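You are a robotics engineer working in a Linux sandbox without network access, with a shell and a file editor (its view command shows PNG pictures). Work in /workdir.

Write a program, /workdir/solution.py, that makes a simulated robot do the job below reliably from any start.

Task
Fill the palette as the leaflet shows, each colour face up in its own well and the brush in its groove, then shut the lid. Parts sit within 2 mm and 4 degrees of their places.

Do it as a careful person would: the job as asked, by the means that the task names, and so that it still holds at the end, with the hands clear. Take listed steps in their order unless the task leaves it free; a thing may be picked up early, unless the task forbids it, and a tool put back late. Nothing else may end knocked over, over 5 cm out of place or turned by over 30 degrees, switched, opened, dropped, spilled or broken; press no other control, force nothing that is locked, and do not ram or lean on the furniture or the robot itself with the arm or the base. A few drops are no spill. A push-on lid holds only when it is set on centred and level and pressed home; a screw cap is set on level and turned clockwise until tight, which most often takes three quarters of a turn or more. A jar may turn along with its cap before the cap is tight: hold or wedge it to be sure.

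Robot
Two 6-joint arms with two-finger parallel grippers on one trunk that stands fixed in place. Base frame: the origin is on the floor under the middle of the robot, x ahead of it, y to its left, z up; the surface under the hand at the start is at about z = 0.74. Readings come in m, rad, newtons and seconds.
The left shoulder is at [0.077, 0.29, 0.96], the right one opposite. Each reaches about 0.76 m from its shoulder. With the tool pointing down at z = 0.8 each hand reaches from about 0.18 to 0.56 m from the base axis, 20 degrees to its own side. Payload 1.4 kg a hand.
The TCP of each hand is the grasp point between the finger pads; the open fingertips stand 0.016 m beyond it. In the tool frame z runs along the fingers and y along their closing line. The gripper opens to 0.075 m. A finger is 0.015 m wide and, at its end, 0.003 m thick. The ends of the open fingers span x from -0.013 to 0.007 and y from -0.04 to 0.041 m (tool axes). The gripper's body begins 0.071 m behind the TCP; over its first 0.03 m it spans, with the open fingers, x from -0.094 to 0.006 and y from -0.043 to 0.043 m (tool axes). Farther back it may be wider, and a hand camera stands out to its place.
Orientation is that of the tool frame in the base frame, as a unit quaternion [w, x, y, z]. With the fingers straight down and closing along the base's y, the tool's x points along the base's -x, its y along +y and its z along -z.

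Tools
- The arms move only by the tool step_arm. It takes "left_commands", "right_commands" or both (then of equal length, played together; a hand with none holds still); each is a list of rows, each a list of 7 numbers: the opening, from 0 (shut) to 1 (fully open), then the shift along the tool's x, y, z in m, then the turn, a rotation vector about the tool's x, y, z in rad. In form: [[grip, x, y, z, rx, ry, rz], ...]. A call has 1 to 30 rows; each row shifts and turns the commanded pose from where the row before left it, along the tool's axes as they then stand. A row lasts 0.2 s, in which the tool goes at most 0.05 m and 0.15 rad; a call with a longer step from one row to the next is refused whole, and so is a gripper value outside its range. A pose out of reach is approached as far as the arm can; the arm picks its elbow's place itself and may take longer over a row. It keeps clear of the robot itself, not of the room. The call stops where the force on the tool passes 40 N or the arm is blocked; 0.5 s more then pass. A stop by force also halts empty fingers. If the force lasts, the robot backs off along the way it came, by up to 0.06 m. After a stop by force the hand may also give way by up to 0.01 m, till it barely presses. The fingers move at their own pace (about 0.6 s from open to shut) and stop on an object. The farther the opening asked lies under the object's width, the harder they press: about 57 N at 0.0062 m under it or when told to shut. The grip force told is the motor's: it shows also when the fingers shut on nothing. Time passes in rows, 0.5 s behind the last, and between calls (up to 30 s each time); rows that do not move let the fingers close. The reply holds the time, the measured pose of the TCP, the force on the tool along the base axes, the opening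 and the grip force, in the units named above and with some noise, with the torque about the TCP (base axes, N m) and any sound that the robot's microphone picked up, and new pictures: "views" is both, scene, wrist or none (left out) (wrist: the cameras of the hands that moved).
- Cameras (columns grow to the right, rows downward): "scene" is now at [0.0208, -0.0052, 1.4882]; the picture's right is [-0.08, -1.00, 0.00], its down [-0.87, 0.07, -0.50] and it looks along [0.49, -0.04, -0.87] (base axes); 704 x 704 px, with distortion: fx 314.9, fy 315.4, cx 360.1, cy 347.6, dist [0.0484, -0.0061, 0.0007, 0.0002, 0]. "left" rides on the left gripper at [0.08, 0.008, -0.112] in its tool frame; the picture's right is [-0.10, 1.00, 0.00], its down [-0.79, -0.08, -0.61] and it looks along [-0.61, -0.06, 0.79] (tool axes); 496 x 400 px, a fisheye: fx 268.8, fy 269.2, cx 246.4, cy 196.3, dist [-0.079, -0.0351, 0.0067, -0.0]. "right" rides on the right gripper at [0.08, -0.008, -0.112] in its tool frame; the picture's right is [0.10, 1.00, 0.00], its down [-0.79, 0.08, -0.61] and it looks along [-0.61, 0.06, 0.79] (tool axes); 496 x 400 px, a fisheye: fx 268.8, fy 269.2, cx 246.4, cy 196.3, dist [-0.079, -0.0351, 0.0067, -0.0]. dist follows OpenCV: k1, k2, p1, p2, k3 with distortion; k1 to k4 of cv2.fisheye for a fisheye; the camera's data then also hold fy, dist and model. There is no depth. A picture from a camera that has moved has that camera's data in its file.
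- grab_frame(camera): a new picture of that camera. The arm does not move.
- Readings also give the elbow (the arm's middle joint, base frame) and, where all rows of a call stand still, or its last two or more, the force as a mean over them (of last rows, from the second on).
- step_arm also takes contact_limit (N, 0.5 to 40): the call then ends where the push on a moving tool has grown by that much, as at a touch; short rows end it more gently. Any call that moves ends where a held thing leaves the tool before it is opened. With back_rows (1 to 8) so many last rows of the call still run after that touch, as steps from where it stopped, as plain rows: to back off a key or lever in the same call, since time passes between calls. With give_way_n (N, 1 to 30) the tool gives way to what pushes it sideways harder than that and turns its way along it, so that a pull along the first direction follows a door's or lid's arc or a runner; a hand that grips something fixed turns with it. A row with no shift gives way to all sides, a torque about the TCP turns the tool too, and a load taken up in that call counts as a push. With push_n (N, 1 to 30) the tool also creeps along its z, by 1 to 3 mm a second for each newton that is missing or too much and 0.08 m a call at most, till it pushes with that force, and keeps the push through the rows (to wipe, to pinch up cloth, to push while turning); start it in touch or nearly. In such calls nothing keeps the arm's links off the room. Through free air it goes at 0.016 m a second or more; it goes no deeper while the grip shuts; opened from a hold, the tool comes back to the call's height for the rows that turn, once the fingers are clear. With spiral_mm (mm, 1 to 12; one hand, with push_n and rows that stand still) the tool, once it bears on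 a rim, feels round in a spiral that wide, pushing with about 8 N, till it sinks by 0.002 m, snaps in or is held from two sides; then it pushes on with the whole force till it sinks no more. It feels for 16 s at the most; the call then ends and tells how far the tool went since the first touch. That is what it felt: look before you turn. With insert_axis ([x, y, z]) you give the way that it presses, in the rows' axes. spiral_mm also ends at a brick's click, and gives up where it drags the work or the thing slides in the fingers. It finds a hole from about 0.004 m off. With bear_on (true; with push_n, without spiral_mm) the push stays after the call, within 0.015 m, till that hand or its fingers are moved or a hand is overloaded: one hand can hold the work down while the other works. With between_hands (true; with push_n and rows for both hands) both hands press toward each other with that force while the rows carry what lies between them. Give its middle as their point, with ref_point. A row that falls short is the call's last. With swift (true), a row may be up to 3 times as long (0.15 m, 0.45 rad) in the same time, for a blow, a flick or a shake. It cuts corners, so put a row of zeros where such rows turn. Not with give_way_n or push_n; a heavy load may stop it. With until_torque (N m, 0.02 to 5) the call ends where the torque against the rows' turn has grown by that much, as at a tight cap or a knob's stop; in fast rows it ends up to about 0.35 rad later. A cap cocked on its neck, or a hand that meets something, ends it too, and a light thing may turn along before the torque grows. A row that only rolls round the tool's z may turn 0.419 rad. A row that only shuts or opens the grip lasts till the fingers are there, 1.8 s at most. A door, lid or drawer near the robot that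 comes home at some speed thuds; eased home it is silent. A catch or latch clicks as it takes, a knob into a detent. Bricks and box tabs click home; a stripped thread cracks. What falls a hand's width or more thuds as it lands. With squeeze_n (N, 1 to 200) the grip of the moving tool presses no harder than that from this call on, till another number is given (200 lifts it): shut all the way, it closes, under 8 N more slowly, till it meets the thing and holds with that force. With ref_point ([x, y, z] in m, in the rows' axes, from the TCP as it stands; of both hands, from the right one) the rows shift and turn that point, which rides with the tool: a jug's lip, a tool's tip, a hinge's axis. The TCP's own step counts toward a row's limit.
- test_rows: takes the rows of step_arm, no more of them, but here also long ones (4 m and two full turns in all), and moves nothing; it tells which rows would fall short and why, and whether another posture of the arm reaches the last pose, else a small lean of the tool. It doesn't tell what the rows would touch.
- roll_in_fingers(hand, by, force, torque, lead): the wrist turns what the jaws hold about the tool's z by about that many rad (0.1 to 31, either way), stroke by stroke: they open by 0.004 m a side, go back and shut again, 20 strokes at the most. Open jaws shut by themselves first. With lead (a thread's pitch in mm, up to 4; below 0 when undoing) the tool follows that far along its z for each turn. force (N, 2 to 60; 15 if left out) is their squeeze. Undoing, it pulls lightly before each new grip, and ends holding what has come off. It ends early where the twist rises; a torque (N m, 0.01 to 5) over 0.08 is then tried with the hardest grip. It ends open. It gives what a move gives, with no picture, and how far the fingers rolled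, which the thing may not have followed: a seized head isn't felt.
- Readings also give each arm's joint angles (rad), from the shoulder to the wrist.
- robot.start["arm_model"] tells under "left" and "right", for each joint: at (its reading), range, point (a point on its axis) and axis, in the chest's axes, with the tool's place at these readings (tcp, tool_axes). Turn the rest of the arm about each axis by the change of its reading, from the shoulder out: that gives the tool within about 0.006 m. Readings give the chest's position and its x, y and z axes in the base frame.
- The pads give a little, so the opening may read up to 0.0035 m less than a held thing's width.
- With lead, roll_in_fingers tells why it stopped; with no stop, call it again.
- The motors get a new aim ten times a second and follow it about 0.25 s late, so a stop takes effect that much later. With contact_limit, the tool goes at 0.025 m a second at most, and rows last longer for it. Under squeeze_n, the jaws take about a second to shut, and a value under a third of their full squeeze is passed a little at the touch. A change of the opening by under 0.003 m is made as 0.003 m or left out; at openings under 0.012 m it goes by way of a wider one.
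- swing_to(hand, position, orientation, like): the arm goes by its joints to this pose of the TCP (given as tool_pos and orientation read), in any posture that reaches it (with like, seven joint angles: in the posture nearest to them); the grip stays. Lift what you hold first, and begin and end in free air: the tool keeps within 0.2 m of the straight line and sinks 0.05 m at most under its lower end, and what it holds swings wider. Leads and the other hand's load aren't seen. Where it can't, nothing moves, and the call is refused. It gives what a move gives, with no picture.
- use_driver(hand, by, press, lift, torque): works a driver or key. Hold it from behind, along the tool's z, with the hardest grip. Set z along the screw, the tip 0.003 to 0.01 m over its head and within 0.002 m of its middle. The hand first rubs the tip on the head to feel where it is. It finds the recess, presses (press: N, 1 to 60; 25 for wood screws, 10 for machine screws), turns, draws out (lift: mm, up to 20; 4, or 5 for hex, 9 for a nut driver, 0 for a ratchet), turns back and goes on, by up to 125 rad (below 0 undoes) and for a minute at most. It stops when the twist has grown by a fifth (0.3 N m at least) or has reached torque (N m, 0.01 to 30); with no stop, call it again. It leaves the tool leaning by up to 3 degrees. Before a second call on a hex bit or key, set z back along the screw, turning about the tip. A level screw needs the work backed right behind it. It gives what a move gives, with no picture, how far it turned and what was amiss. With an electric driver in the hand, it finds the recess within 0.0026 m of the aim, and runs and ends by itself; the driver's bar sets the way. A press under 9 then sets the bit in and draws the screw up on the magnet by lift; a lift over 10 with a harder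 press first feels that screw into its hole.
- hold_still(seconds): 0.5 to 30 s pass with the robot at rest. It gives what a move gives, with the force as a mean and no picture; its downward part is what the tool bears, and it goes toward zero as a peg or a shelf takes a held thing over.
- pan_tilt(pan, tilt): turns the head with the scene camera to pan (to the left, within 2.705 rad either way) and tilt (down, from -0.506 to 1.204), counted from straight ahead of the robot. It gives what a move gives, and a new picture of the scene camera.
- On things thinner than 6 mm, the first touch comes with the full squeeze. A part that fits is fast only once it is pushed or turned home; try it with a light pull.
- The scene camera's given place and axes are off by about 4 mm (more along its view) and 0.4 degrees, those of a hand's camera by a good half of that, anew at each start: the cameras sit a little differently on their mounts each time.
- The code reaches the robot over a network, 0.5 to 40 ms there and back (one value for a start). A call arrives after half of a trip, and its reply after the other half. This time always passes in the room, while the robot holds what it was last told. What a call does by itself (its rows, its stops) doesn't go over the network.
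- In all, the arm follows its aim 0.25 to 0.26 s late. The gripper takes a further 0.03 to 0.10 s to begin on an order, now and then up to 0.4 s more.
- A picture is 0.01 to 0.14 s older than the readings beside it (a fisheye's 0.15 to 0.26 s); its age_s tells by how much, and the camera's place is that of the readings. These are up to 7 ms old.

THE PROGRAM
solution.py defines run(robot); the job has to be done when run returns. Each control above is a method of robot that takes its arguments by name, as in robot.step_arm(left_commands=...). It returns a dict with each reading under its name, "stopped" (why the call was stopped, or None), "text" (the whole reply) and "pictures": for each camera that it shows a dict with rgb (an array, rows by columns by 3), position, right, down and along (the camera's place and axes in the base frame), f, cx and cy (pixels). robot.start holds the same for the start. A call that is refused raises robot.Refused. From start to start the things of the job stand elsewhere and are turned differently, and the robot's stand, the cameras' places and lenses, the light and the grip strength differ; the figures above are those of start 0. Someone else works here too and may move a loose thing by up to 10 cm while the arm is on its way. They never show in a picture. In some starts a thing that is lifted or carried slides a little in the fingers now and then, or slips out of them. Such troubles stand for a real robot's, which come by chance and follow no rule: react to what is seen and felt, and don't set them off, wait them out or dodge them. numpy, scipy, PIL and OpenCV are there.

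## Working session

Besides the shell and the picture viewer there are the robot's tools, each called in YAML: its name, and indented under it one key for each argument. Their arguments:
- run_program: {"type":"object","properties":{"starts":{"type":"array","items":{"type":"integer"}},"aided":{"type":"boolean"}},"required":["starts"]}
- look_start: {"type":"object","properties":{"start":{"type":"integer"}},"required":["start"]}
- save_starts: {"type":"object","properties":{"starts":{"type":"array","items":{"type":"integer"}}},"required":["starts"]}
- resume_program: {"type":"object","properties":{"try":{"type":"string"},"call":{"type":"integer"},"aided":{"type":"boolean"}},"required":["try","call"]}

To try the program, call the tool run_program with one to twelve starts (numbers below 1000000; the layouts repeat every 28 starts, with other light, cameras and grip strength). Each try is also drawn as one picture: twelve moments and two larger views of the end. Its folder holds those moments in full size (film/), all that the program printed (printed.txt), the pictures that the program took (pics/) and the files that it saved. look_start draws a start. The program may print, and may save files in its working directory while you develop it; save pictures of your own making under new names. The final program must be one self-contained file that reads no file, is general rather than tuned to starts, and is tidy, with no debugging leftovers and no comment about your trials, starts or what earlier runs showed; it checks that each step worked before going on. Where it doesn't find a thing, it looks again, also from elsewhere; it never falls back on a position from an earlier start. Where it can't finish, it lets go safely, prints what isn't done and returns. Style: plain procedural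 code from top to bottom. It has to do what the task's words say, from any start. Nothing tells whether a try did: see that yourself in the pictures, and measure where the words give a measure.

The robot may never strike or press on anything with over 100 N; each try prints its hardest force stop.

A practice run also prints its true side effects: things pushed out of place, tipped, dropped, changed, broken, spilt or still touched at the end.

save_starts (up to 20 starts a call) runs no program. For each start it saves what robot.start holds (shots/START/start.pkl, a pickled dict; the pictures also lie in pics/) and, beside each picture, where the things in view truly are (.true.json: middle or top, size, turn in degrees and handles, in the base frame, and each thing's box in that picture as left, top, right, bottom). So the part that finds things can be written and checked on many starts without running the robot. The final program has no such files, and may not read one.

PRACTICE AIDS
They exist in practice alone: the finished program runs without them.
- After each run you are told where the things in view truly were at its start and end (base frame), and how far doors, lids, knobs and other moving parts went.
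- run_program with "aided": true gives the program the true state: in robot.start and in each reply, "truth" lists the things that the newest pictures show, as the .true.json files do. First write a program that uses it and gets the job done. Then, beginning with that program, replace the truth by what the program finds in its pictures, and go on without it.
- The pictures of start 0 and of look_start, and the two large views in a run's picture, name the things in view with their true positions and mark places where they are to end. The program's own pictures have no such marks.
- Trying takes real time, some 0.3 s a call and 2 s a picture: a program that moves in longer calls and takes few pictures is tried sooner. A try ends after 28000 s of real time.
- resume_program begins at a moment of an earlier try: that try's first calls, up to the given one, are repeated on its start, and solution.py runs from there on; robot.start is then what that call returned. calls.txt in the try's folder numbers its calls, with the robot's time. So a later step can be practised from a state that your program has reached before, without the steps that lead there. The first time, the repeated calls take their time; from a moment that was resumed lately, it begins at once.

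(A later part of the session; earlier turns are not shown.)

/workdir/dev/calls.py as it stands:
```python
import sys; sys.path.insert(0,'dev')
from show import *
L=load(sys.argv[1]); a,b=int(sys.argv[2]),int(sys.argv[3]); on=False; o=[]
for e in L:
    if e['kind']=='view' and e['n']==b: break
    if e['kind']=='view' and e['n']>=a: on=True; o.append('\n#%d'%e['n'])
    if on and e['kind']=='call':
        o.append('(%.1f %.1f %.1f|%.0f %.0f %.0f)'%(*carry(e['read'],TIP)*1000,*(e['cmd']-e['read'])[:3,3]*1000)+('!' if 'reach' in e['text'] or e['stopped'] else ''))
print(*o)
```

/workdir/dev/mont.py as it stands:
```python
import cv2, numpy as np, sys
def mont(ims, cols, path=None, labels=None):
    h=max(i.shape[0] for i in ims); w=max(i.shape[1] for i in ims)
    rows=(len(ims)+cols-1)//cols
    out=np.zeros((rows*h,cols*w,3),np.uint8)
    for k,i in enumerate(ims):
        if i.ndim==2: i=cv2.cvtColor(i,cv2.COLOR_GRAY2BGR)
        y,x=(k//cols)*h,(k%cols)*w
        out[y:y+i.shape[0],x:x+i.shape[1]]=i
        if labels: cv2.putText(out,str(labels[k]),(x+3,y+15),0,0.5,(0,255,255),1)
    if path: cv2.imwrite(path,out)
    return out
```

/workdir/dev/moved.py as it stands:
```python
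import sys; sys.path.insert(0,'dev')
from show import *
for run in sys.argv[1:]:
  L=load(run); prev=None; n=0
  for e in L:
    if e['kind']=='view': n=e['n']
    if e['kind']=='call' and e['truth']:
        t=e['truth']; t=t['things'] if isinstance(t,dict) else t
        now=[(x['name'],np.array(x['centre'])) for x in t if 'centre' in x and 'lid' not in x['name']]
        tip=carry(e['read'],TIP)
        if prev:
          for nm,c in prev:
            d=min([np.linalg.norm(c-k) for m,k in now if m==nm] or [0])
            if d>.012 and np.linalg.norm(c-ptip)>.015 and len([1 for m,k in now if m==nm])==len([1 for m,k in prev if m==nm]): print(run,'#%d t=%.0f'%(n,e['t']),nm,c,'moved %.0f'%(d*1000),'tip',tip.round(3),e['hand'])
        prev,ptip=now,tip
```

run_program:
  starts: [53,40]
  aided: true

```text
start 53: the program ran to its end; ended at 932 s after 792 calls; force stops 0; side effects: none; picture: runs/022_start53/film.png
truly, at the start (base frame, m): palette case middle [0.536, -0.03, 0.745], turned -60.0 degrees; round colour pan middle [0.436, 0.298, 0.748], turned -90.0 degrees; round colour pan middle [0.49, -0.297, 0.748], turned -93.0 degrees; round colour pan middle [0.504, 0.23, 0.748], turned -90.0 degrees; round colour pan middle [0.436, 0.162, 0.748], turned -90.0 degrees; round colour pan middle [0.436, 0.23, 0.748], turned -90.0 degrees; round colour pan middle [0.504, 0.298, 0.748], turned -90.0 degrees; round colour pan middle [0.493, -0.23, 0.748], turned -93.0 degrees; round colour pan middle [0.504, 0.162, 0.748], turned -90.0 degrees; oblong powder pan middle [0.416, -0.397, 0.748], turned -93.0 degrees; oblong powder pan middle [0.486, -0.385, 0.748], turned -93.0 degrees; double-ended brush middle [0.421, -0.269, 0.756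], turned -93.0 degrees; pan and brush tray middle [0.455, -0.314, 0.748], turned -93.0 degrees; palette lid middle [0.615, 0.016, 0.81], turned to 108.7 degrees (shut 0.0, open 108.0); face cloth middle [0.496, 0.466, 0.758], its own corners [[0.594, 0.554, 0.756], [0.405, 0.555, 0.747], [0.396, 0.403, 0.747], [0.594, 0.376, 0.751]], 39% lying open; face cloth tray middle [0.495, 0.465, 0.76], turned -90.0 degrees
truly, at the end (base frame, m): palette case middle [0.536, -0.03, 0.745], turned -60.0 degrees; round colour pan middle [0.521, 0.066, 0.75], turned -44.0 degrees; round colour pan middle [0.541, 0.032, 0.75], turned -71.0 degrees; round colour pan middle [0.561, -0.003, 0.75], turned 76.0 degrees; round colour pan middle [0.582, -0.038, 0.75], turned -95.0 degrees; round colour pan middle [0.485, 0.045, 0.75], turned -141.0 degrees; round colour pan middle [0.506, 0.012, 0.75], turned 163.0 degrees; round colour pan middle [0.526, -0.024, 0.75], turned -100.0 degrees; round colour pan middle [0.547, -0.059, 0.75], turned -137.0 degrees; oblong powder pan middle [0.609, -0.084, 0.75], turned -59.0 degrees; oblong powder pan middle [0.574, -0.104, 0.75], turned -59.0 degrees; double-ended brush middle [0.501, -0.053, 0.751], turned -59.0 degrees; face cloth middle [0.496, 0.466, 0.758], its own corners [[0.594, 0.554, 0.756], [0.405, 0.555, 0.747], [0.396, 0.403, 0.747], [0.594, 0.376, 0.751]], 39% lying open; face cloth tray middle [0.495, 0.465, 0.76], turned -90.0 degrees; pan and brush tray middle [0.456, -0.314, 0.748], turned -93.0 degrees; pressed pan tray middle [0.47, 0.23, 0.745], turned -90.0 degrees
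truly, parts that move: palette lid turns from 0 (shut) to 108 (open) degrees: 108.7 at the start, -0 to 109.7 on the way, -0 at the end

start 40: the program ran to its end; ended at 1060 s after 885 calls; force stops 0; side effects: none; picture: runs/022_start40/film.png
truly, at the start (base frame, m): palette case middle [0.511, -0.012, 0.745], turned -23.0 degrees; round colour pan middle [0.431, 0.279, 0.748], turned -92.0 degrees; round colour pan middle [0.504, -0.287, 0.748], turned -90.0 degrees; round colour pan middle [0.497, 0.209, 0.748], turned -92.0 degrees; round colour pan middle [0.428, 0.143, 0.748], turned -92.0 degrees; round colour pan middle [0.429, 0.211, 0.748], turned -92.0 degrees; round colour pan middle [0.499, 0.277, 0.748], turned -92.0 degrees; round colour pan middle [0.488, -0.237, 0.748], turned 117.0 degrees; round colour pan middle [0.496, 0.142, 0.748], turned -92.0 degrees; oblong powder pan middle [0.435, -0.39, 0.748], turned -90.0 degrees; oblong powder pan middle [0.504, -0.375, 0.748], turned -90.0 degrees; double-ended brush middle [0.434, -0.262, 0.756], turned -90.0 degrees; pressed pan tray middle [0.463, 0.21, 0.745], turned -92.0 degrees; palette lid middle [0.547, 0.071, 0.81], turned to 108.7 degrees (shut 0.0, open 108.0); pan and brush tray middle [0.47, -0.305, 0.748], turned -90.0 degrees; face cloth middle [0.496, 0.466, 0.758], its own corners [[0.594, 0.554, 0.756], [0.405, 0.555, 0.747], [0.396, 0.403, 0.747], [0.594, 0.376, 0.751]], 39% lying open
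truly, at the end (base frame, m): palette case middle [0.504, -0.017, 0.745], turned -23.0 degrees; round colour pan middle [0.434, 0.05, 0.75], turned -160.0 degrees; round colour pan middle [0.471, 0.035, 0.75], turned -13.0 degrees; round colour pan middle [0.508, 0.02, 0.75], turned -114.0 degrees; round colour pan middle [0.545, 0.004, 0.75], turned -12.0 degrees; round colour pan middle [0.418, 0.014, 0.75], turned -157.0 degrees; round colour pan middle [0.455, -0.002, 0.75], turned -144.0 degrees; round colour pan middle [0.492, -0.017, 0.75], turned 93.0 degrees; round colour pan middle [0.528, -0.033, 0.75], turned 115.0 degrees; oblong powder pan middle [0.595, -0.018, 0.75], turned -23.0 degrees; oblong powder pan middle [0.579, -0.054, 0.75], turned -22.0 degrees; double-ended brush middle [0.489, -0.055, 0.751], turned 157.0 degrees; face cloth middle [0.496, 0.466, 0.758], its own corners [[0.594, 0.554, 0.756], [0.405, 0.555, 0.747], [0.396, 0.403, 0.747], [0.594, 0.376, 0.751]], 39% lying open; face cloth tray middle [0.495, 0.465, 0.76], turned -90.0 degrees; pan and brush tray middle [0.469, -0.305, 0.748], turned -90.0 degrees; pressed pan tray middle [0.463, 0.21, 0.745], turned -92.0 degrees
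truly, parts that move: palette lid turns from 0 (shut) to 108 (open) degrees: 108.7 at the start, -0 to 109.7 on the way, -0 at the end
```

```bash
cd /workdir; for s in 53 40; do echo START $s; grep "==\|infeas\|NO \|BAD\|SLIP\|TOO\|STOP\|no plan\|  ! \|seated\|release\|swept\|PULL\|case at" runs/022_start$s/dev.txt | sed 's/ range.*room [0-9]*//' | cut -c1-330; done; python dev/moved.py 022
```

```text
START 53
#1 case at [ 0.542 -0.028] -60.0
#8 == purple right turn 0.0 lean 35  [6.3 0.  3. ]
#15 BAD GRIP 0.0
#16 == purple left turn 0.0 lean 0 stop [7.5 0.1 3. ]
#23 == purple right turn 0.0 lean 30  [4.6 0.  3. ]
#31 release (0.1 4.9 0.4|-0 -1 -0) TRUTH [-4.  0.  4.] tilt 2
#32 released 0.0373 [-1.41 4.98 -1.31 | 0.7 0.4 -0.2] tip 1.5 F -1.7 TRUTH [-4.  0.  2.] tilt 14
#33 swept (0.0 0.0 0.0|1 -1 1) (-0.3 -1.7 -0.7|2 -1 2) (-0.2 -3.4 -0.2|2 -1 2) (0.8 -5.6 0.9|1 -1 1) (0.7 -7.2 1.1|1 -2 1) (0.4 -9.3 0.7|0 -1 0) (0.5 -9.7 0.6|-0 -3 -0) (0.4 -10.3 1.0|-0 -4 -1) TRUTH [ 1. -0. -1.] tilt 0
#34 seated? purple 1.00 [0.38 3.46 -1.54 | 0.3 -0.7 0.0] pinned [0.55 1.4 ] TRUTH [ 1. -0. -1.] tilt 0
#35 == red left turn 0.0 lean 0 stop [7.6 0.  2.7]
#42 == red right turn 0.0 lean 30  [4.3 0.  2.7]
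#50 release (-0.2 3.0 0.2|-1 1 1) TRUTH [-3. -0.  4.] tilt 3
#51 released 0.0366 [-0.25 3.93 0.60 | 0.5 -0.4 -0.2] tip 3.6 F -0.2 TRUTH [-2. -1.  1.] tilt 10
#52 swept (0.0 0.0 0.0|-1 0 1) (-0.0 -1.2 0.2|-1 -1 0) (-0.0 -2.2 -0.1|-1 -2 1) (0.1 -3.9 -0.4|-1 -2 1) (0.1 -6.5 0.2|-1 -1 1) (-0.8 -8.7 -1.0|-0 -1 2) TRUTH [ 0. -1. -1.] tilt 0
#53 seated? red 1.00 [-0.04 1.41 0.02 | -0.5 -0.9 -0.0] pinned [-0.04  1.44] TRUTH [ 0. -1. -1.] tilt 0
#54 == orange right turn 0.0 lean 30  [4.5 0.  2.9]
#62 release (-0.4 4.4 0.9|0 -1 0) TRUTH [-5. -0.  4.] tilt 1
#63 released 0.0373 [-0.00 3.98 0.91 | 0.1 0.5 0.1] tip 4.0 F 0.2 TRUTH [-4. -1.  3.] tilt 15
#64 swept (0.0 0.0 0.0|-0 -0 0) (0.1 -0.9 -0.3|-0 -1 0) (0.3 -2.2 -0.9|-0 -2 1) (-0.9 -4.4 -2.1|1 -2 3) (0.0 -5.6 -1.5|0 -2 3) (0.8 -8.3 0.3|-1 -2 2) (0.1 -9.8 -0.8|-0 -2 3) TRUTH [-1. -0. -1.] tilt 0
#65 seated? orange 1.00 [-0.84 1.46 0.12 | 0.2 -0.4 -0.0] pinned [-0.85  1.62] TRUTH [-1. -0. -1.] tilt 0
#66 == orange right turn 0.0 lean 30  [10.5  7.8  2.8]
#67 seated? orange 1.00 [-0.74 1.13 0.35 | 0.6 -0.3 0.0] pinned [-0.78  1.52] TRUTH [-1. -0. -1.] tilt 0
#68 == pink left turn 0.0 lean 30  [4.2 0.  2.6]
#76 release (0.3 3.7 1.7|-2 2 -1) TRUTH [-4.  1.  5.] tilt 1
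#77 released 0.0366 [0.20 3.58 1.96 | 0.1 -0.0 -0.1] tip 5.4 F -0.2 TRUTH [-4.  0.  2.] tilt 14
#78 swept (0.0 0.0 0.0|-1 2 -2) (-0.1 -1.2 -0.6|-1 2 -1) (-0.5 -3.6 -0.2|-1 2 -1) (-1.1 -5.4 -0.1|-0 2 -1) (0.4 -7.0 0.3|-1 1 -1) (0.2 -9.6 0.1|-1 2 -1) TRUTH [-1. -0. -1.] tilt 0
#79 seated? pink 1.00 [-0.14 0.27 0.94 | -0.1 0.1 0.0] pinned [-0.11  1.42] TRUTH [-1. -0. -1.] tilt 0
#80 == brown left turn 0.0 lean 0 stop [4.9 0.  0.8]
#87 == brown right turn 0.0 lean 25  [1.8 0.  0.8]
#95 release (-0.1 4.3 0.6|-2 0 0) TRUTH [-3.  1.  4.] tilt 1
#96 released 0.0373 [0.29 4.31 1.10 | 1.0 -0.8 0.1] tip 4.0 F 0.0 TRUTH [-2.  0.  2.] tilt 15
#97 swept (0.0 0.0 0.0|-2 0 -0) (0.1 -0.4 0.1|-2 -2 -0) (-0.1 -3.1 -0.5|-2 -1 0) (-2.2 -5.9 -3.2|-0 -0 3) (-1.3 -7.2 -2.6|1 -1 4) (-1.0 -8.2 -2.3|1 -2 4) (-0.3 -8.6 -2.4|1 -3 4) (0.0 -8.9 -2.1|1 -5 4) (0.4 -9.2 -1.9|1 -7 4) TRUTH [ 1. -0. -1.] tilt 1
#98 seated? brown 0.97 [2.10 4.69 -4.70 | 0.8 -0.2 0.0] pinned [0.82 0.18] TRUTH [ 1. -0. -1.] tilt 0
#99 == blue right turn 0.0 lean 25  [1.9 0.  0.8]
#107 release (-0.0 4.6 1.3|0 -0 -0) TRUTH [-4. -0.  5.] tilt 1
#108 released 0.0373 [0.02 4.45 -0.42 | 0.3 -0.3 -0.0] tip 2.3 F 0.6 TRUTH [-2. -0.  2.] tilt 12
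#109 swept (0.0 0.0 0.0|0 -0 1) (0.2 -0.5 0.1|0 -2 1) (-0.1 -2.0 -1.4|0 -2 3) (0.8 -3.3 -1.0|-1 -3 3) (0.1 -4.3 -1.3|-0 -4 4) (-1.3 -7.5 -1.7|1 -3 4) (-1.2 -7.6 -1.6|2 -5 4) (-0.7 -10.1 -1.6|2 -4 4) TRUTH [-0. -1. -1.] tilt 0
#110 seated? blue 1.00 [1.63 2.56 -2.14 | -0.1 0.3 0.0] pinned [0.55 0.42] TRUTH [-0. -1. -1.] tilt 0
#111 == teal left turn 0.0 lean 20  [1.1 0.  0.5]
#120 release (0.6 3.9 1.8|-0 -1 -0) TRUTH [-1.  3.  6.] tilt 1
#121 released 0.0376 [1.36 4.41 2.73 | 0.7 -0.0 0.1] tip 4.8 F 0.3 TRUTH [-1.  0.  1.] tilt 11
#122 swept (0.0 0.0 0.0|-1 -1 -1) (-1.9 -1.9 -2.8|1 -2 1) (-0.7 -3.9 -0.8|1 -2 1) (0.6 -5.4 1.0|0 -2 0) (-0.1 -7.6 -0.6|0 -2 1) (0.2 -10.0 -0.3|0 -2 1) TRUTH [-0. -1. -1.] tilt 0
#123 seated? teal 1.00 [2.67 1.55 -2.71 | -0.1 -0.5 0.0] pinned [0.27 0.8 ] TRUTH [-0. -1. -1.] tilt 0
#124 == green left turn 0.0 lean 15  [0.6 0.  0.3]
#134 release (0.1 3.8 0.5|-0 0 -0) TRUTH [-1.  1.  5.] tilt 0
#135 released 0.0366 [0.13 3.53 -0.10 | 0.5 0.1 0.3] tip 3.4 F -0.3 TRUTH [-1.  1.  2.] tilt 12
#136 swept (0.0 0.0 0.0|-0 1 0) (1.1 -1.0 0.1|-1 -0 0) (-2.6 -3.0 -3.2|1 -0 4) (-1.1 -5.2 -3.6|2 -0 4) (0.3 -7.0 -2.9|1 -0 3) (0.4 -7.4 -2.8|1 -2 4) (1.3 -8.7 -2.6|-0 -3 4) (0.4 -9.9 -1.9|-0 -3 3) TRUTH [ 1. -3. -1.] tilt 0
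#137 seated? green 1.00 [2.24 -0.67 -1.90 | -0.1 0.3 -0.0] pinned [ 0.72 -0.83] TRUTH [ 1. -3. -1.] tilt 0
#138 == yellow right turn 1.6 lean 25  [2.4 0.  1.3]
#148 seated? yellow 1.00 [-0.06 0.68 0.30 | -0.7 -1.1 -0.4] pinned [-0.08  0.98] TRUTH [ 0. -0. -1.] tilt 0
#149 == cream right turn 1.6 lean 30  [5.9 0.5 3.8]
#160 seated? cream 0.77 [0.96 -0.99 1.03 | -0.7 -0.4 0.4] pinned [0.88 0.29] TRUTH [-0. -1. -1.] tilt 0
#161 == brush right turn 0.0 lean 5  [5.6 3.  1.9]
#170 seated? brush 1.00 [[1.4, -1.3], [1.4, -0.2]] eye [   8. -134.  122.] 0.92 TRUTH [ 2. -2.  0.] tilt 15
#173    ! 923.4 left None ['heard: click']
START 40
#1 case at [ 0.51  -0.013] -23.0
#9 PULL right 0.6119630122007392 [-11.77 -4.33 16.93 | -32.2 157.0 5.7]
#13 case at [ 0.505 -0.016] -22.0
#14 == purple left turn 0.0 lean 5 stop [15.3  3.5  3.5]
#21 == purple right turn 0.0 lean 30  [5.5 0.  3.5]
#29 release (0.8 3.8 0.3|-2 0 1) TRUTH [-6.  1.  4.] tilt 1
#30 released 0.0372 [-0.10 5.22 -1.44 | 0.1 0.1 -0.0] tip 1.0 F -0.2 TRUTH [-5.  1.  3.] tilt 18
#31 swept (0.0 0.0 0.0|-1 -1 3) (0.2 -1.4 1.2|-1 -2 2) (0.4 -3.5 2.4|-1 -2 -1) (1.4 -6.9 3.7|-2 -1 -3) (-0.6 -8.6 1.6|-1 -1 -2) (0.5 -10.8 0.6|-2 -1 -2) TRUTH [-0. -1. -1.] tilt 0
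#32 seated? purple 1.00 [-0.21 1.35 0.16 | 0.1 -0.1 -0.0] pinned [-0.23  1.57] TRUTH [-0. -1. -1.] tilt 0
#33 == red left turn 0.0 lean 20  [5.4 0.  3.1]
#41 release (-0.8 4.9 0.8|1 -1 1) TRUTH [-3.  4.  4.] tilt 1
#42 released 0.0372 [-1.65 4.94 -2.36 | 0.2 0.8 -0.2] tip 2.1 F 0.1 TRUTH [-2.  2.  2.] tilt 13
#43 swept (0.0 0.0 0.0|1 -1 4) (-0.2 -0.4 -0.1|2 -2 4) (0.6 -1.9 1.3|1 -3 3) (1.4 -3.8 1.9|-0 -3 1) (0.8 -6.1 2.0|-0 -3 -0) (-0.9 -8.0 -2.0|1 -3 2) (-0.1 -10.8 0.2|1 -2 2) TRUTH [-1. -1. -1.] tilt 0
#44 seated? red 1.00 [0.58 0.18 -0.38 | -0.1 0.1 -0.0] pinned [0.25 0.1 ] TRUTH [-1. -1. -1.] tilt 0
#45 == orange right turn 0.0 lean 30  [4.7 0.  3.1]
#53 release (0.5 4.3 1.2|-0 -1 -0) TRUTH [-7.  0.  5.] tilt 1
#54 released 0.0372 [-0.08 4.82 0.40 | 0.3 -0.1 -0.0] tip 4.2 F 0.4 TRUTH [-4. -1.  2.] tilt 15
#55 swept (0.0 0.0 0.0|0 -1 1) (0.5 -1.3 0.3|-0 -2 0) (0.8 -3.6 0.4|-1 -2 0) (0.5 -5.2 -0.2|-1 -2 0) (-0.2 -7.9 0.0|-1 -1 0) (0.1 -9.6 -0.0|-1 -2 0) TRUTH [ 0. -1. -1.] tilt 0
#56 seated? orange 1.00 [0.40 0.42 0.41 | 0.3 -0.3 0.0] pinned [0.38 0.95] TRUTH [ 0. -1. -1.] tilt 0
#57 == pink left turn 0.0 lean 5  [3.3 0.  3.1]
#65 release (0.2 3.8 0.8|-0 0 1) TRUTH [3. 4. 5.] tilt 0
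#66 released 0.0372 [-0.33 4.29 0.88 | 0.3 -0.1 0.3] tip 6.1 F -0.7 TRUTH [-0. -2. -1.] tilt 0
#67 swept (0.0 0.0 0.0|0 -0 1) (-0.5 -2.0 0.3|1 -0 0) (-2.0 -3.8 -1.0|3 -0 1) (-0.0 -5.0 -0.6|2 -1 2) (0.6 -6.8 0.0|2 -1 2) (0.8 -9.4 0.6|1 -1 1) TRUTH [-0. -2. -1.] tilt 0
#68 seated? pink 1.00 [0.22 -0.75 0.54 | 0.5 -0.5 0.0] pinned [ 0.29 -0.94] TRUTH [-0. -2. -1.] tilt 0
#69 == brown left turn 0.0 lean 0 stop [11.5  5.4  0.9]
#71 == brown left turn 0.0 lean 0 stop [11.5  6.8  0.9]
#73 == brown left turn 0.0 lean 35  [11.5  8.3  0.9]
#74 SETTLE STOP None [ 0.001 -0.003 -0.022]
#75 == brown left turn 0.0 lean 0 stop [13.5  9.3  0.9]
#82 == brown right turn 0.0 lean 20  [1.5 0.  0.9]
#91 release (-0.0 4.6 0.6|0 -0 1) TRUTH [-4.  1.  4.] tilt 1
#92 released 0.0372 [0.03 4.71 0.53 | 0.9 -0.0 0.1] tip 3.9 F 0.0 TRUTH [-2. -0.  2.] tilt 11
#93 swept (0.0 0.0 0.0|0 -1 1) (0.8 -1.8 0.8|-1 -1 0) (0.7 -3.8 0.9|-1 -1 -0) (0.7 -4.6 0.4|-2 -2 -0) (0.6 -6.8 0.5|-2 -2 -1) (-0.7 -9.3 -0.2|-1 -1 -0) (0.0 -10.8 -0.4|-1 -2 -0) TRUTH [-1. -1. -1.] tilt 0
#94 seated? brown 1.00 [-0.45 1.13 -0.29 | 0.0 -0.5 -0.0] pinned [-0.47  0.86] TRUTH [-1. -1. -1.] tilt 0
#95 == blue right turn 0.0 lean 5  [0.6 0.  0.6]
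#103 release (0.7 3.7 -0.0|-0 0 1) TRUTH [3. 1. 4.] tilt 0
#104 released 0.0372 [0.49 4.33 0.09 | 0.3 -0.1 -0.2] tip 5.7 F 0.1 TRUTH [2. 0. 2.] tilt 13
#105 swept (0.0 0.0 0.0|-0 -1 1) (-0.1 -1.1 -2.5|-0 -1 3) (-0.7 -2.8 -1.8|1 -2 3) (0.9 -5.3 -2.1|-1 -1 4) (-0.5 -8.1 -2.6|0 -0 5) (0.4 -9.6 -2.9|-0 -1 4) TRUTH [-1. -2. -1.] tilt 0
#106 seated? blue 1.00 [-0.09 -0.84 -0.40 | -0.8 0.5 -0.0] pinned [-0.18 -0.74] TRUTH [-1. -2. -1.] tilt 0
#107 == teal left turn 0.0 lean 10  [0.4 0.  0. ]
#116 release (-0.3 4.8 1.6|-0 -1 -2) TRUTH [-3.  4.  6.] tilt 2
#117 released 0.0374 [-0.23 4.92 1.67 | 0.9 -0.2 0.3] tip 5.3 F 0.1 TRUTH [-3.  3.  3.] tilt 15
#118 swept (0.0 0.0 0.0|-0 -1 -2) (0.0 -1.2 0.3|-0 -2 -2) (1.9 -4.1 2.8|-2 -1 -5) (1.2 -6.1 3.2|-3 -1 -4) (0.2 -8.7 3.3|-2 -0 -4) (-0.3 -10.6 5.0|-2 -1 -6) TRUTH [-3.  3.  3.] tilt 15
#119 seated? teal 1.00 [-0.08 2.89 0.95 | 11.1 9.3 0.0] pinned [0.55 2.99] TRUTH [-3.  3.  3.] tilt 15
#120 == teal right turn 0.0 lean 5  [1.8 1.8 0. ]
#121 seated? teal 1.00 [-1.57 2.17 1.51 | 11.2 9.9 0.0] pinned [-1.17  1.91] TRUTH [-3.  3.  3.] tilt 15
#127 release (-0.0 4.4 -0.0|-0 -1 0) TRUTH [1. 4. 4.] tilt 2
#128 released 0.0372 [-0.12 4.61 -0.92 | 0.9 -0.0 -0.2] tip 1.0 F 0.3 TRUTH [1. 3. 2.] tilt 14
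#129 swept (0.0 0.0 0.0|0 -1 1) (-0.5 -0.9 -0.7|1 -2 2) (-0.7 -3.9 -1.4|1 -1 3) (-1.5 -6.6 -0.6|2 -0 3) (-0.2 -8.4 -0.9|2 -1 4) (0.3 -10.1 0.2|2 -1 3) TRUTH [-1. -1. -1.] tilt 0
#130 seated? teal 1.00 [0.70 -0.57 -1.57 | -0.9 -0.4 -0.0] pinned [-0.19 -0.31] TRUTH [-1. -1. -1.] tilt 0
#131 == green left turn 0.0 lean 0  [0.1 0.  0. ]
#139 release (-2.3 4.5 -1.7|1 -0 3) TRUTH [1. 5. 4.] tilt 0
#140 released 0.0367 [-2.85 3.97 -2.02 | -0.3 -0.0 0.6] tip 0.6 F 0.1 TRUTH [0. 4. 3.] tilt 16
#141 swept (0.0 0.0 0.0|2 0 3) (0.6 -1.2 -0.1|1 -0 3) (-0.2 -2.3 -1.5|2 -1 4) (-0.1 -2.8 -1.6|2 -3 4) (-0.1 -3.9 -1.6|2 -4 4) (-0.2 -7.0 -1.5|2 -3 4) (0.1 -7.7 -1.4|2 -4 4) (0.3 -9.1 -1.2|2 -5 4) (0.2 -10.5 -1.3|1 -5 4) TRUTH [-1. -1. -1.] tilt 0
#142 seated? green 1.00 [0.07 -0.74 -0.46 | -0.5 0.1 0.0] pinned [-0.11 -0.55] TRUTH [-1. -2. -1.] tilt 0
#143 == yellow right turn 1.6 lean 30  [5.5 0.1 3.2]
#160 seated? yellow 1.00 [-0.26 0.50 0.41 | -0.4 -0.4 0.5] pinned [-0.27  0.99] TRUTH [ 0. -1. -1.] tilt 0
#161 == cream right turn 1.6 lean 35  [11.2  0.1  7.3]
#173 seated? cream 0.90 [0.64 1.77 -1.24 | -0.7 -0.1 -0.2] pinned [ 0.72 -0.09] TRUTH [ 1. -1. -1.] tilt 0
#174 == brush right turn 0.0 lean 10  [3.6 3.1 0.3]
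#183 seated? brush 0.90 [[0.6, 0.4], [0.6, 0.1]] eye [   8. -145.  124.] 0.99 TRUTH [1. 0. 0.] tilt 31
#186    ! 1050.9 left None ['heard: click']
022 #54 t=298 round colour pan [ 0.49  -0.297  0.748] moved 30 tip [ 0.498 -0.296  0.791] right
```

```bash
cd /workdir
python dev/calls.py 022_start40 12 13; python dev/show.py 022_start40 "[10,11,12,183,173,160]" 1; sed -n 8,16p runs/022_start40/dev.txt | cut -c1-150
```

```text
#12 (499.3 -7.8 754.5|-1 0 -3) (498.8 -7.7 752.6|-1 -0 -4) (498.2 -7.9 751.3|-1 -0 -4) (498.2 -7.9 751.3|-1 -0 -4) (497.5 -8.4 748.7|-0 0 -2) (497.2 -7.8 748.9|0 -0 -1) (496.7 -7.2 749.4|-5 -1 -1) (493.8 -7.3 749.1|-5 -1 -0) (490.2 -8.8 749.3|-4 -0 0) (484.8 -8.4 750.0|-7 -0 0) (483.9 -8.2 750.6|-8 -0 -0) (482.7 -7.4 751.5|-10 -1 -1) (482.4 -7.8 751.6|-12 -1 -2) (482.5 -7.0 752.2|-14 -2 -3) (479.3 -6.6 753.5|-19 -3 -6) (476.4 -8.0 753.7|-19 -2 -8) (473.6 -7.8 753.9|-19 -3 -10) (472.6 -7.7 753.1|-20 -3 -12) (472.4 -7.5 753.3|-22 -3 -14) (467.8 -6.1 753.4|-26 -5 -16) (467.6 -6.3 753.2|-28 -6 -18) (466.5 -6.4 753.4|-30 -7 -20) (465.9 -6.1 753.0|-32 -8 -21) (465.2 -6.3 753.0|-34 -9 -23) (445.4 -3.9 747.2|-25 -12 -19) (445.6 -4.4 747.7|-22 -14 -17) (446.5 -5.8 747.6|-20 -15 -16) (446.4 -6.6 748.1|-18 -16 -15) (446.2 -7.5 747.6|-15 -16 -13) (448.5 -7.1 748.3|-10 -16 -12) (448.4 -7.6 748.0|-7 -16 -10) (448.4 -8.2 747.8|-4 -16 -8) (449.9 -10.4 748.5|-3 -14 -8) (450.8 -10.9 748.3|-1 -12 -7) (452.2 -11.2 766.1|-2 -0 -4) (449.3 -14.3 776.0|1 2 7) (249.1 -449.2 930.4|1 -1 -0)
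#8 mount right [0.65 1.70 1.68 | -0.0 0.0 0.0] 0.99
#9 mount right [0.64 1.70 1.64 | -0.0 0.0 0.0] 1.00
#9 PULL right 0.6119630122007392 [-11.77 -4.33 16.93 | -32.2 157.0 5.7]
#13 head case 0.59
#13 case at [ 0.505 -0.016] -22.0
#14 head purple 0.95 [0.426 0.146]
#14 == purple left turn 0.0 lean 5 stop [15.3  3.5  3.5]
#15 spot purple 0.96
#15 skew [-5.08 -5.17 -2.75 | -1.5 -0.8 -0.0] aim [ 0.45  0.17  0.79  1.05 -0.09 -0.  ]
```

View /workdir/view/a.png

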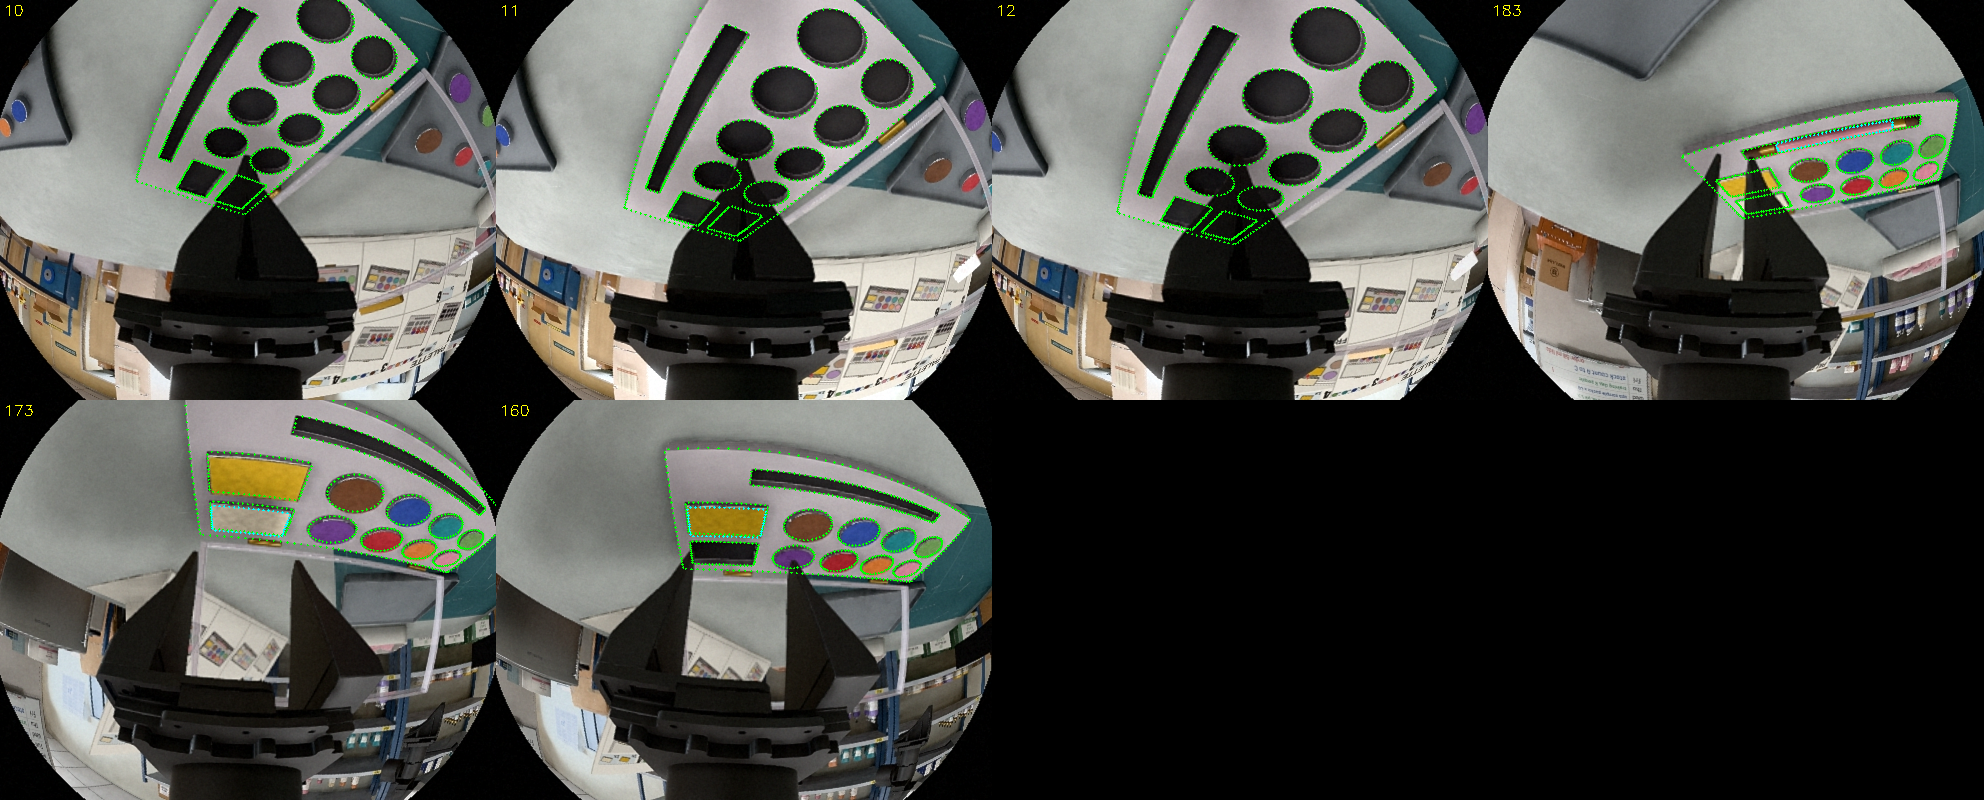

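```bash
cd /workdir && cat dev/ed.py; sed -n 8,22p runs/022_start53/dev.txt | cut -c1-200; grep -n "#69\|#7[0-5]" runs/022_start40/dev.txt | cut -c1-200; python dev/calls.py 022_start53 9 16; python dev/show.py 022_start53 "[9,10,11,12,13,14,15]" 2 "(110,80)"
```

```text
def sub(f,a,b,n=1):
    f='/workdir/'+f; s=open(f).read(); assert s.count(a)>=1,(f,a); assert n==0 or s.count(a)==1,('many',f,a); open(f,'w').write(s.replace(a,b))
def fn(f,name,new):
    """replace the top-level function name by new"""
    import re
    f='/workdir/'+f; s=open(f).read(); m=re.search(r'^def %s\(.*?(?=^\S|\Z)'%name,s,re.S|re.M) 
    m=re.search(r'^def %s\(.*?\n(?=\n\n\S|\Z)'%name,s,re.S|re.M); assert m,name
    open(f,'w').write(s[:m.start()]+new.strip('\n')+'\n'+s[m.end():] if new.strip() else s[:m.start()]+s[m.end():].lstrip('\n'))
#8 head purple 0.95 [0.442 0.164]
#8 == purple right turn 0.0 lean 35  [6.3 0.  3. ]
#9 spot purple 0.98
#9 skew [-7.34 1.17 0.64 | 0.3 1.5 -0.0] aim [ 0.44  0.16  0.79  0.52  0.61 -0.  ]
#11 touch [-7.76 -0.95 3.31 | 1.0 0.2 -0.0] F 1.3 cmd [-2.6 -0.2 -8.8]
#12 round [-0.2  1.6  1.2] [5, 10]
#13 round [-0.3 -0.1 -1.5] [10, 7]
#14 round [-0.7 -0.1 -0.3] [7, 1]
#15 BAD GRIP 0.0
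#16 head purple 1.04 [0.452 0.17 ]
#16 == purple left turn 0.0 lean 0 stop [7.5 0.1 3. ]
#17 spot purple 0.97
#17 skew [-9.32 7.44 -0.19 | 1.7 1.6 -0.0] aim [ 0.45  0.17  0.79  0.87 -0.    0.  ]
#19 touch [0.99 -0.06 0.28 | 0.3 0.5 0.0] F 1.9 cmd [-0.4 -0.3 -8.1]
#20 round [-0.4 -1.4 -0.7] [5, 3]
74:#69 head brown 0.41 [0.492 0.146]
75:#69 == brown left turn 0.0 lean 0 stop [11.5  5.4  0.9]
76:#70 spot brown 0.35
77:#70 FIT brown 0 [0.45 0.3  0.45]
78:#71 head brown 0.51 [0.492 0.146]
79:#71 == brown left turn 0.0 lean 0 stop [11.5  6.8  0.9]
80:#72 spot brown 0.32
81:#73 head brown 0.51 [0.492 0.146]
82:#73 == brown left turn 0.0 lean 35  [11.5  8.3  0.9]
83:#74 spot brown 0.94
84:#74 skew [10.07 5.57 -2.26 | 2.0 0.2 -0.0] aim [ 0.49  0.17  0.79 -1.92  0.61  0.  ]
85:#74 SETTLE STOP None [ 0.001 -0.003 -0.022]
86:#75 head brown 0.60 [0.492 0.148]
87:#75 == brown left turn 0.0 lean 0 stop [13.5  9.3  0.9]

#9 (439.4 161.8 773.9|-3 1 -5) (436.5 160.4 768.2|-3 2 -2) (435.6 161.7 767.3|-3 1 -5) (436.2 161.8 763.6|-4 1 -4) (434.1 161.0 759.4|-2 1 -2) (434.4 161.0 759.8|-3 1 -2) 
#10 (436.1 162.2 746.2|-2 1 -6) (437.5 163.9 747.2|-3 -0 -10) (437.1 164.0 746.3|-3 -0 -9) 
#11 (437.4 165.1 748.6|-3 -0 -6) (435.7 163.1 746.3|-5 -3 -2) (432.4 158.9 746.5|-4 -1 1) (430.0 157.2 746.2|-2 0 4) (430.2 156.1 748.7|-1 2 4) (432.1 158.7 753.5|-2 1 1) (432.0 158.9 753.5|-2 1 -0) (431.8 158.9 753.4|-1 1 -2) (430.7 159.5 752.5|-0 -0 -2) (432.1 158.5 752.4|-1 0 -3) (432.1 158.5 752.4|-1 0 -4) (432.1 158.5 752.4|-1 0 -4) 
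#12 (430.6 157.9 747.2|1 0 1) (432.2 156.8 746.8|1 1 3) (433.1 157.6 749.7|1 0 3) (433.1 157.8 749.6|1 -0 4) (432.5 157.9 749.4|1 -1 5) (433.4 156.7 750.3|1 -0 5) (433.2 157.0 750.7|1 0 5) (433.1 156.9 750.1|1 0 6) 
#13 (433.0 156.2 751.4|1 1 6) (433.1 156.2 751.4|1 1 6) 
#14 (431.5 157.5 750.4|1 -0 2) (433.7 158.6 753.6|-1 -1 -1) 
#15 (432.8 158.0 753.6|-1 -1 -1) (429.1 156.1 755.3|1 3 10) (430.2 156.9 777.5|-0 2 9) (249.1 -450.7 928.2|1 1 2)
```

View /workdir/view/a.png

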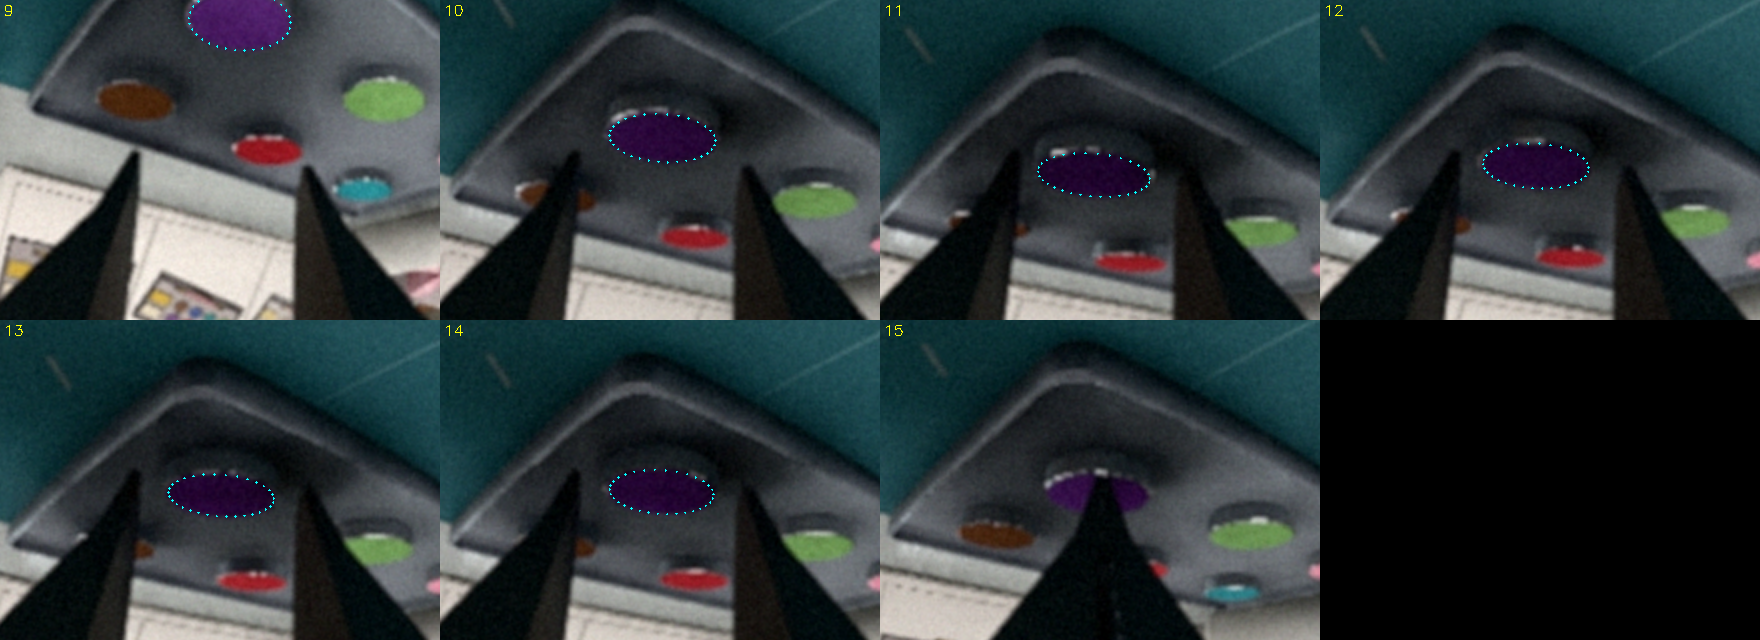

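```bash
cd /workdir && python dev/calls.py 022_start40 74 75; python dev/show.py 022_start40 "[70,72,74,76]" 1; sed -n 88,96p runs/022_start40/dev.txt | cut -c1-150
```

```text
#74 (493.4 144.3 769.6|-1 -2 -2) (493.0 141.4 766.4|-0 -2 -2) (493.3 139.0 765.4|-0 -2 -4) (495.0 138.0 764.9|-1 -4 -7) (494.9 137.5 764.5|-2 -6 -9) (494.4 135.7 765.3|-2 -5 -13) (493.8 135.5 764.3|-2 -6 -15) (493.6 135.1 764.4|-2 -6 -18) (493.4 134.6 763.9|-1 -6 -21) (492.9 133.3 763.7|-0 -5 -23) (490.9 133.4 771.6|1 -2 6) (499.8 150.4 795.9|2 1 2) (281.5 413.5 914.1|-31 38 16) (251.2 449.7 928.9|-1 0 1)
#76 spot brown 0.67
#76 FIT brown 0 [0.62 0.56 0.62]
#76 skew [-10.29 -8.23 -0.18 | -2.3 0.8 0.0] aim [ 0.49  0.15  0.79  1.22 -0.    0.  ]
#78 touch [-0.15 0.42 -0.69 | 0.5 0.4 -0.0] F 2.5 cmd [-1.9 -1.7 -8.9]
#79 round [-1.2  0.8 -0.2] [5, 10]
#80 shut 0.0304 [1.69 -0.12 2.82 | -0.8 -1.0 -0.0] range -0.9
#80 spot cost 1.0 0.0 0.6 right
#80 set down at [ 0.32  0.04  0.74 -2.62 -0.02  0.01]
#82 head brown 0.97 [0.321 0.048]
```

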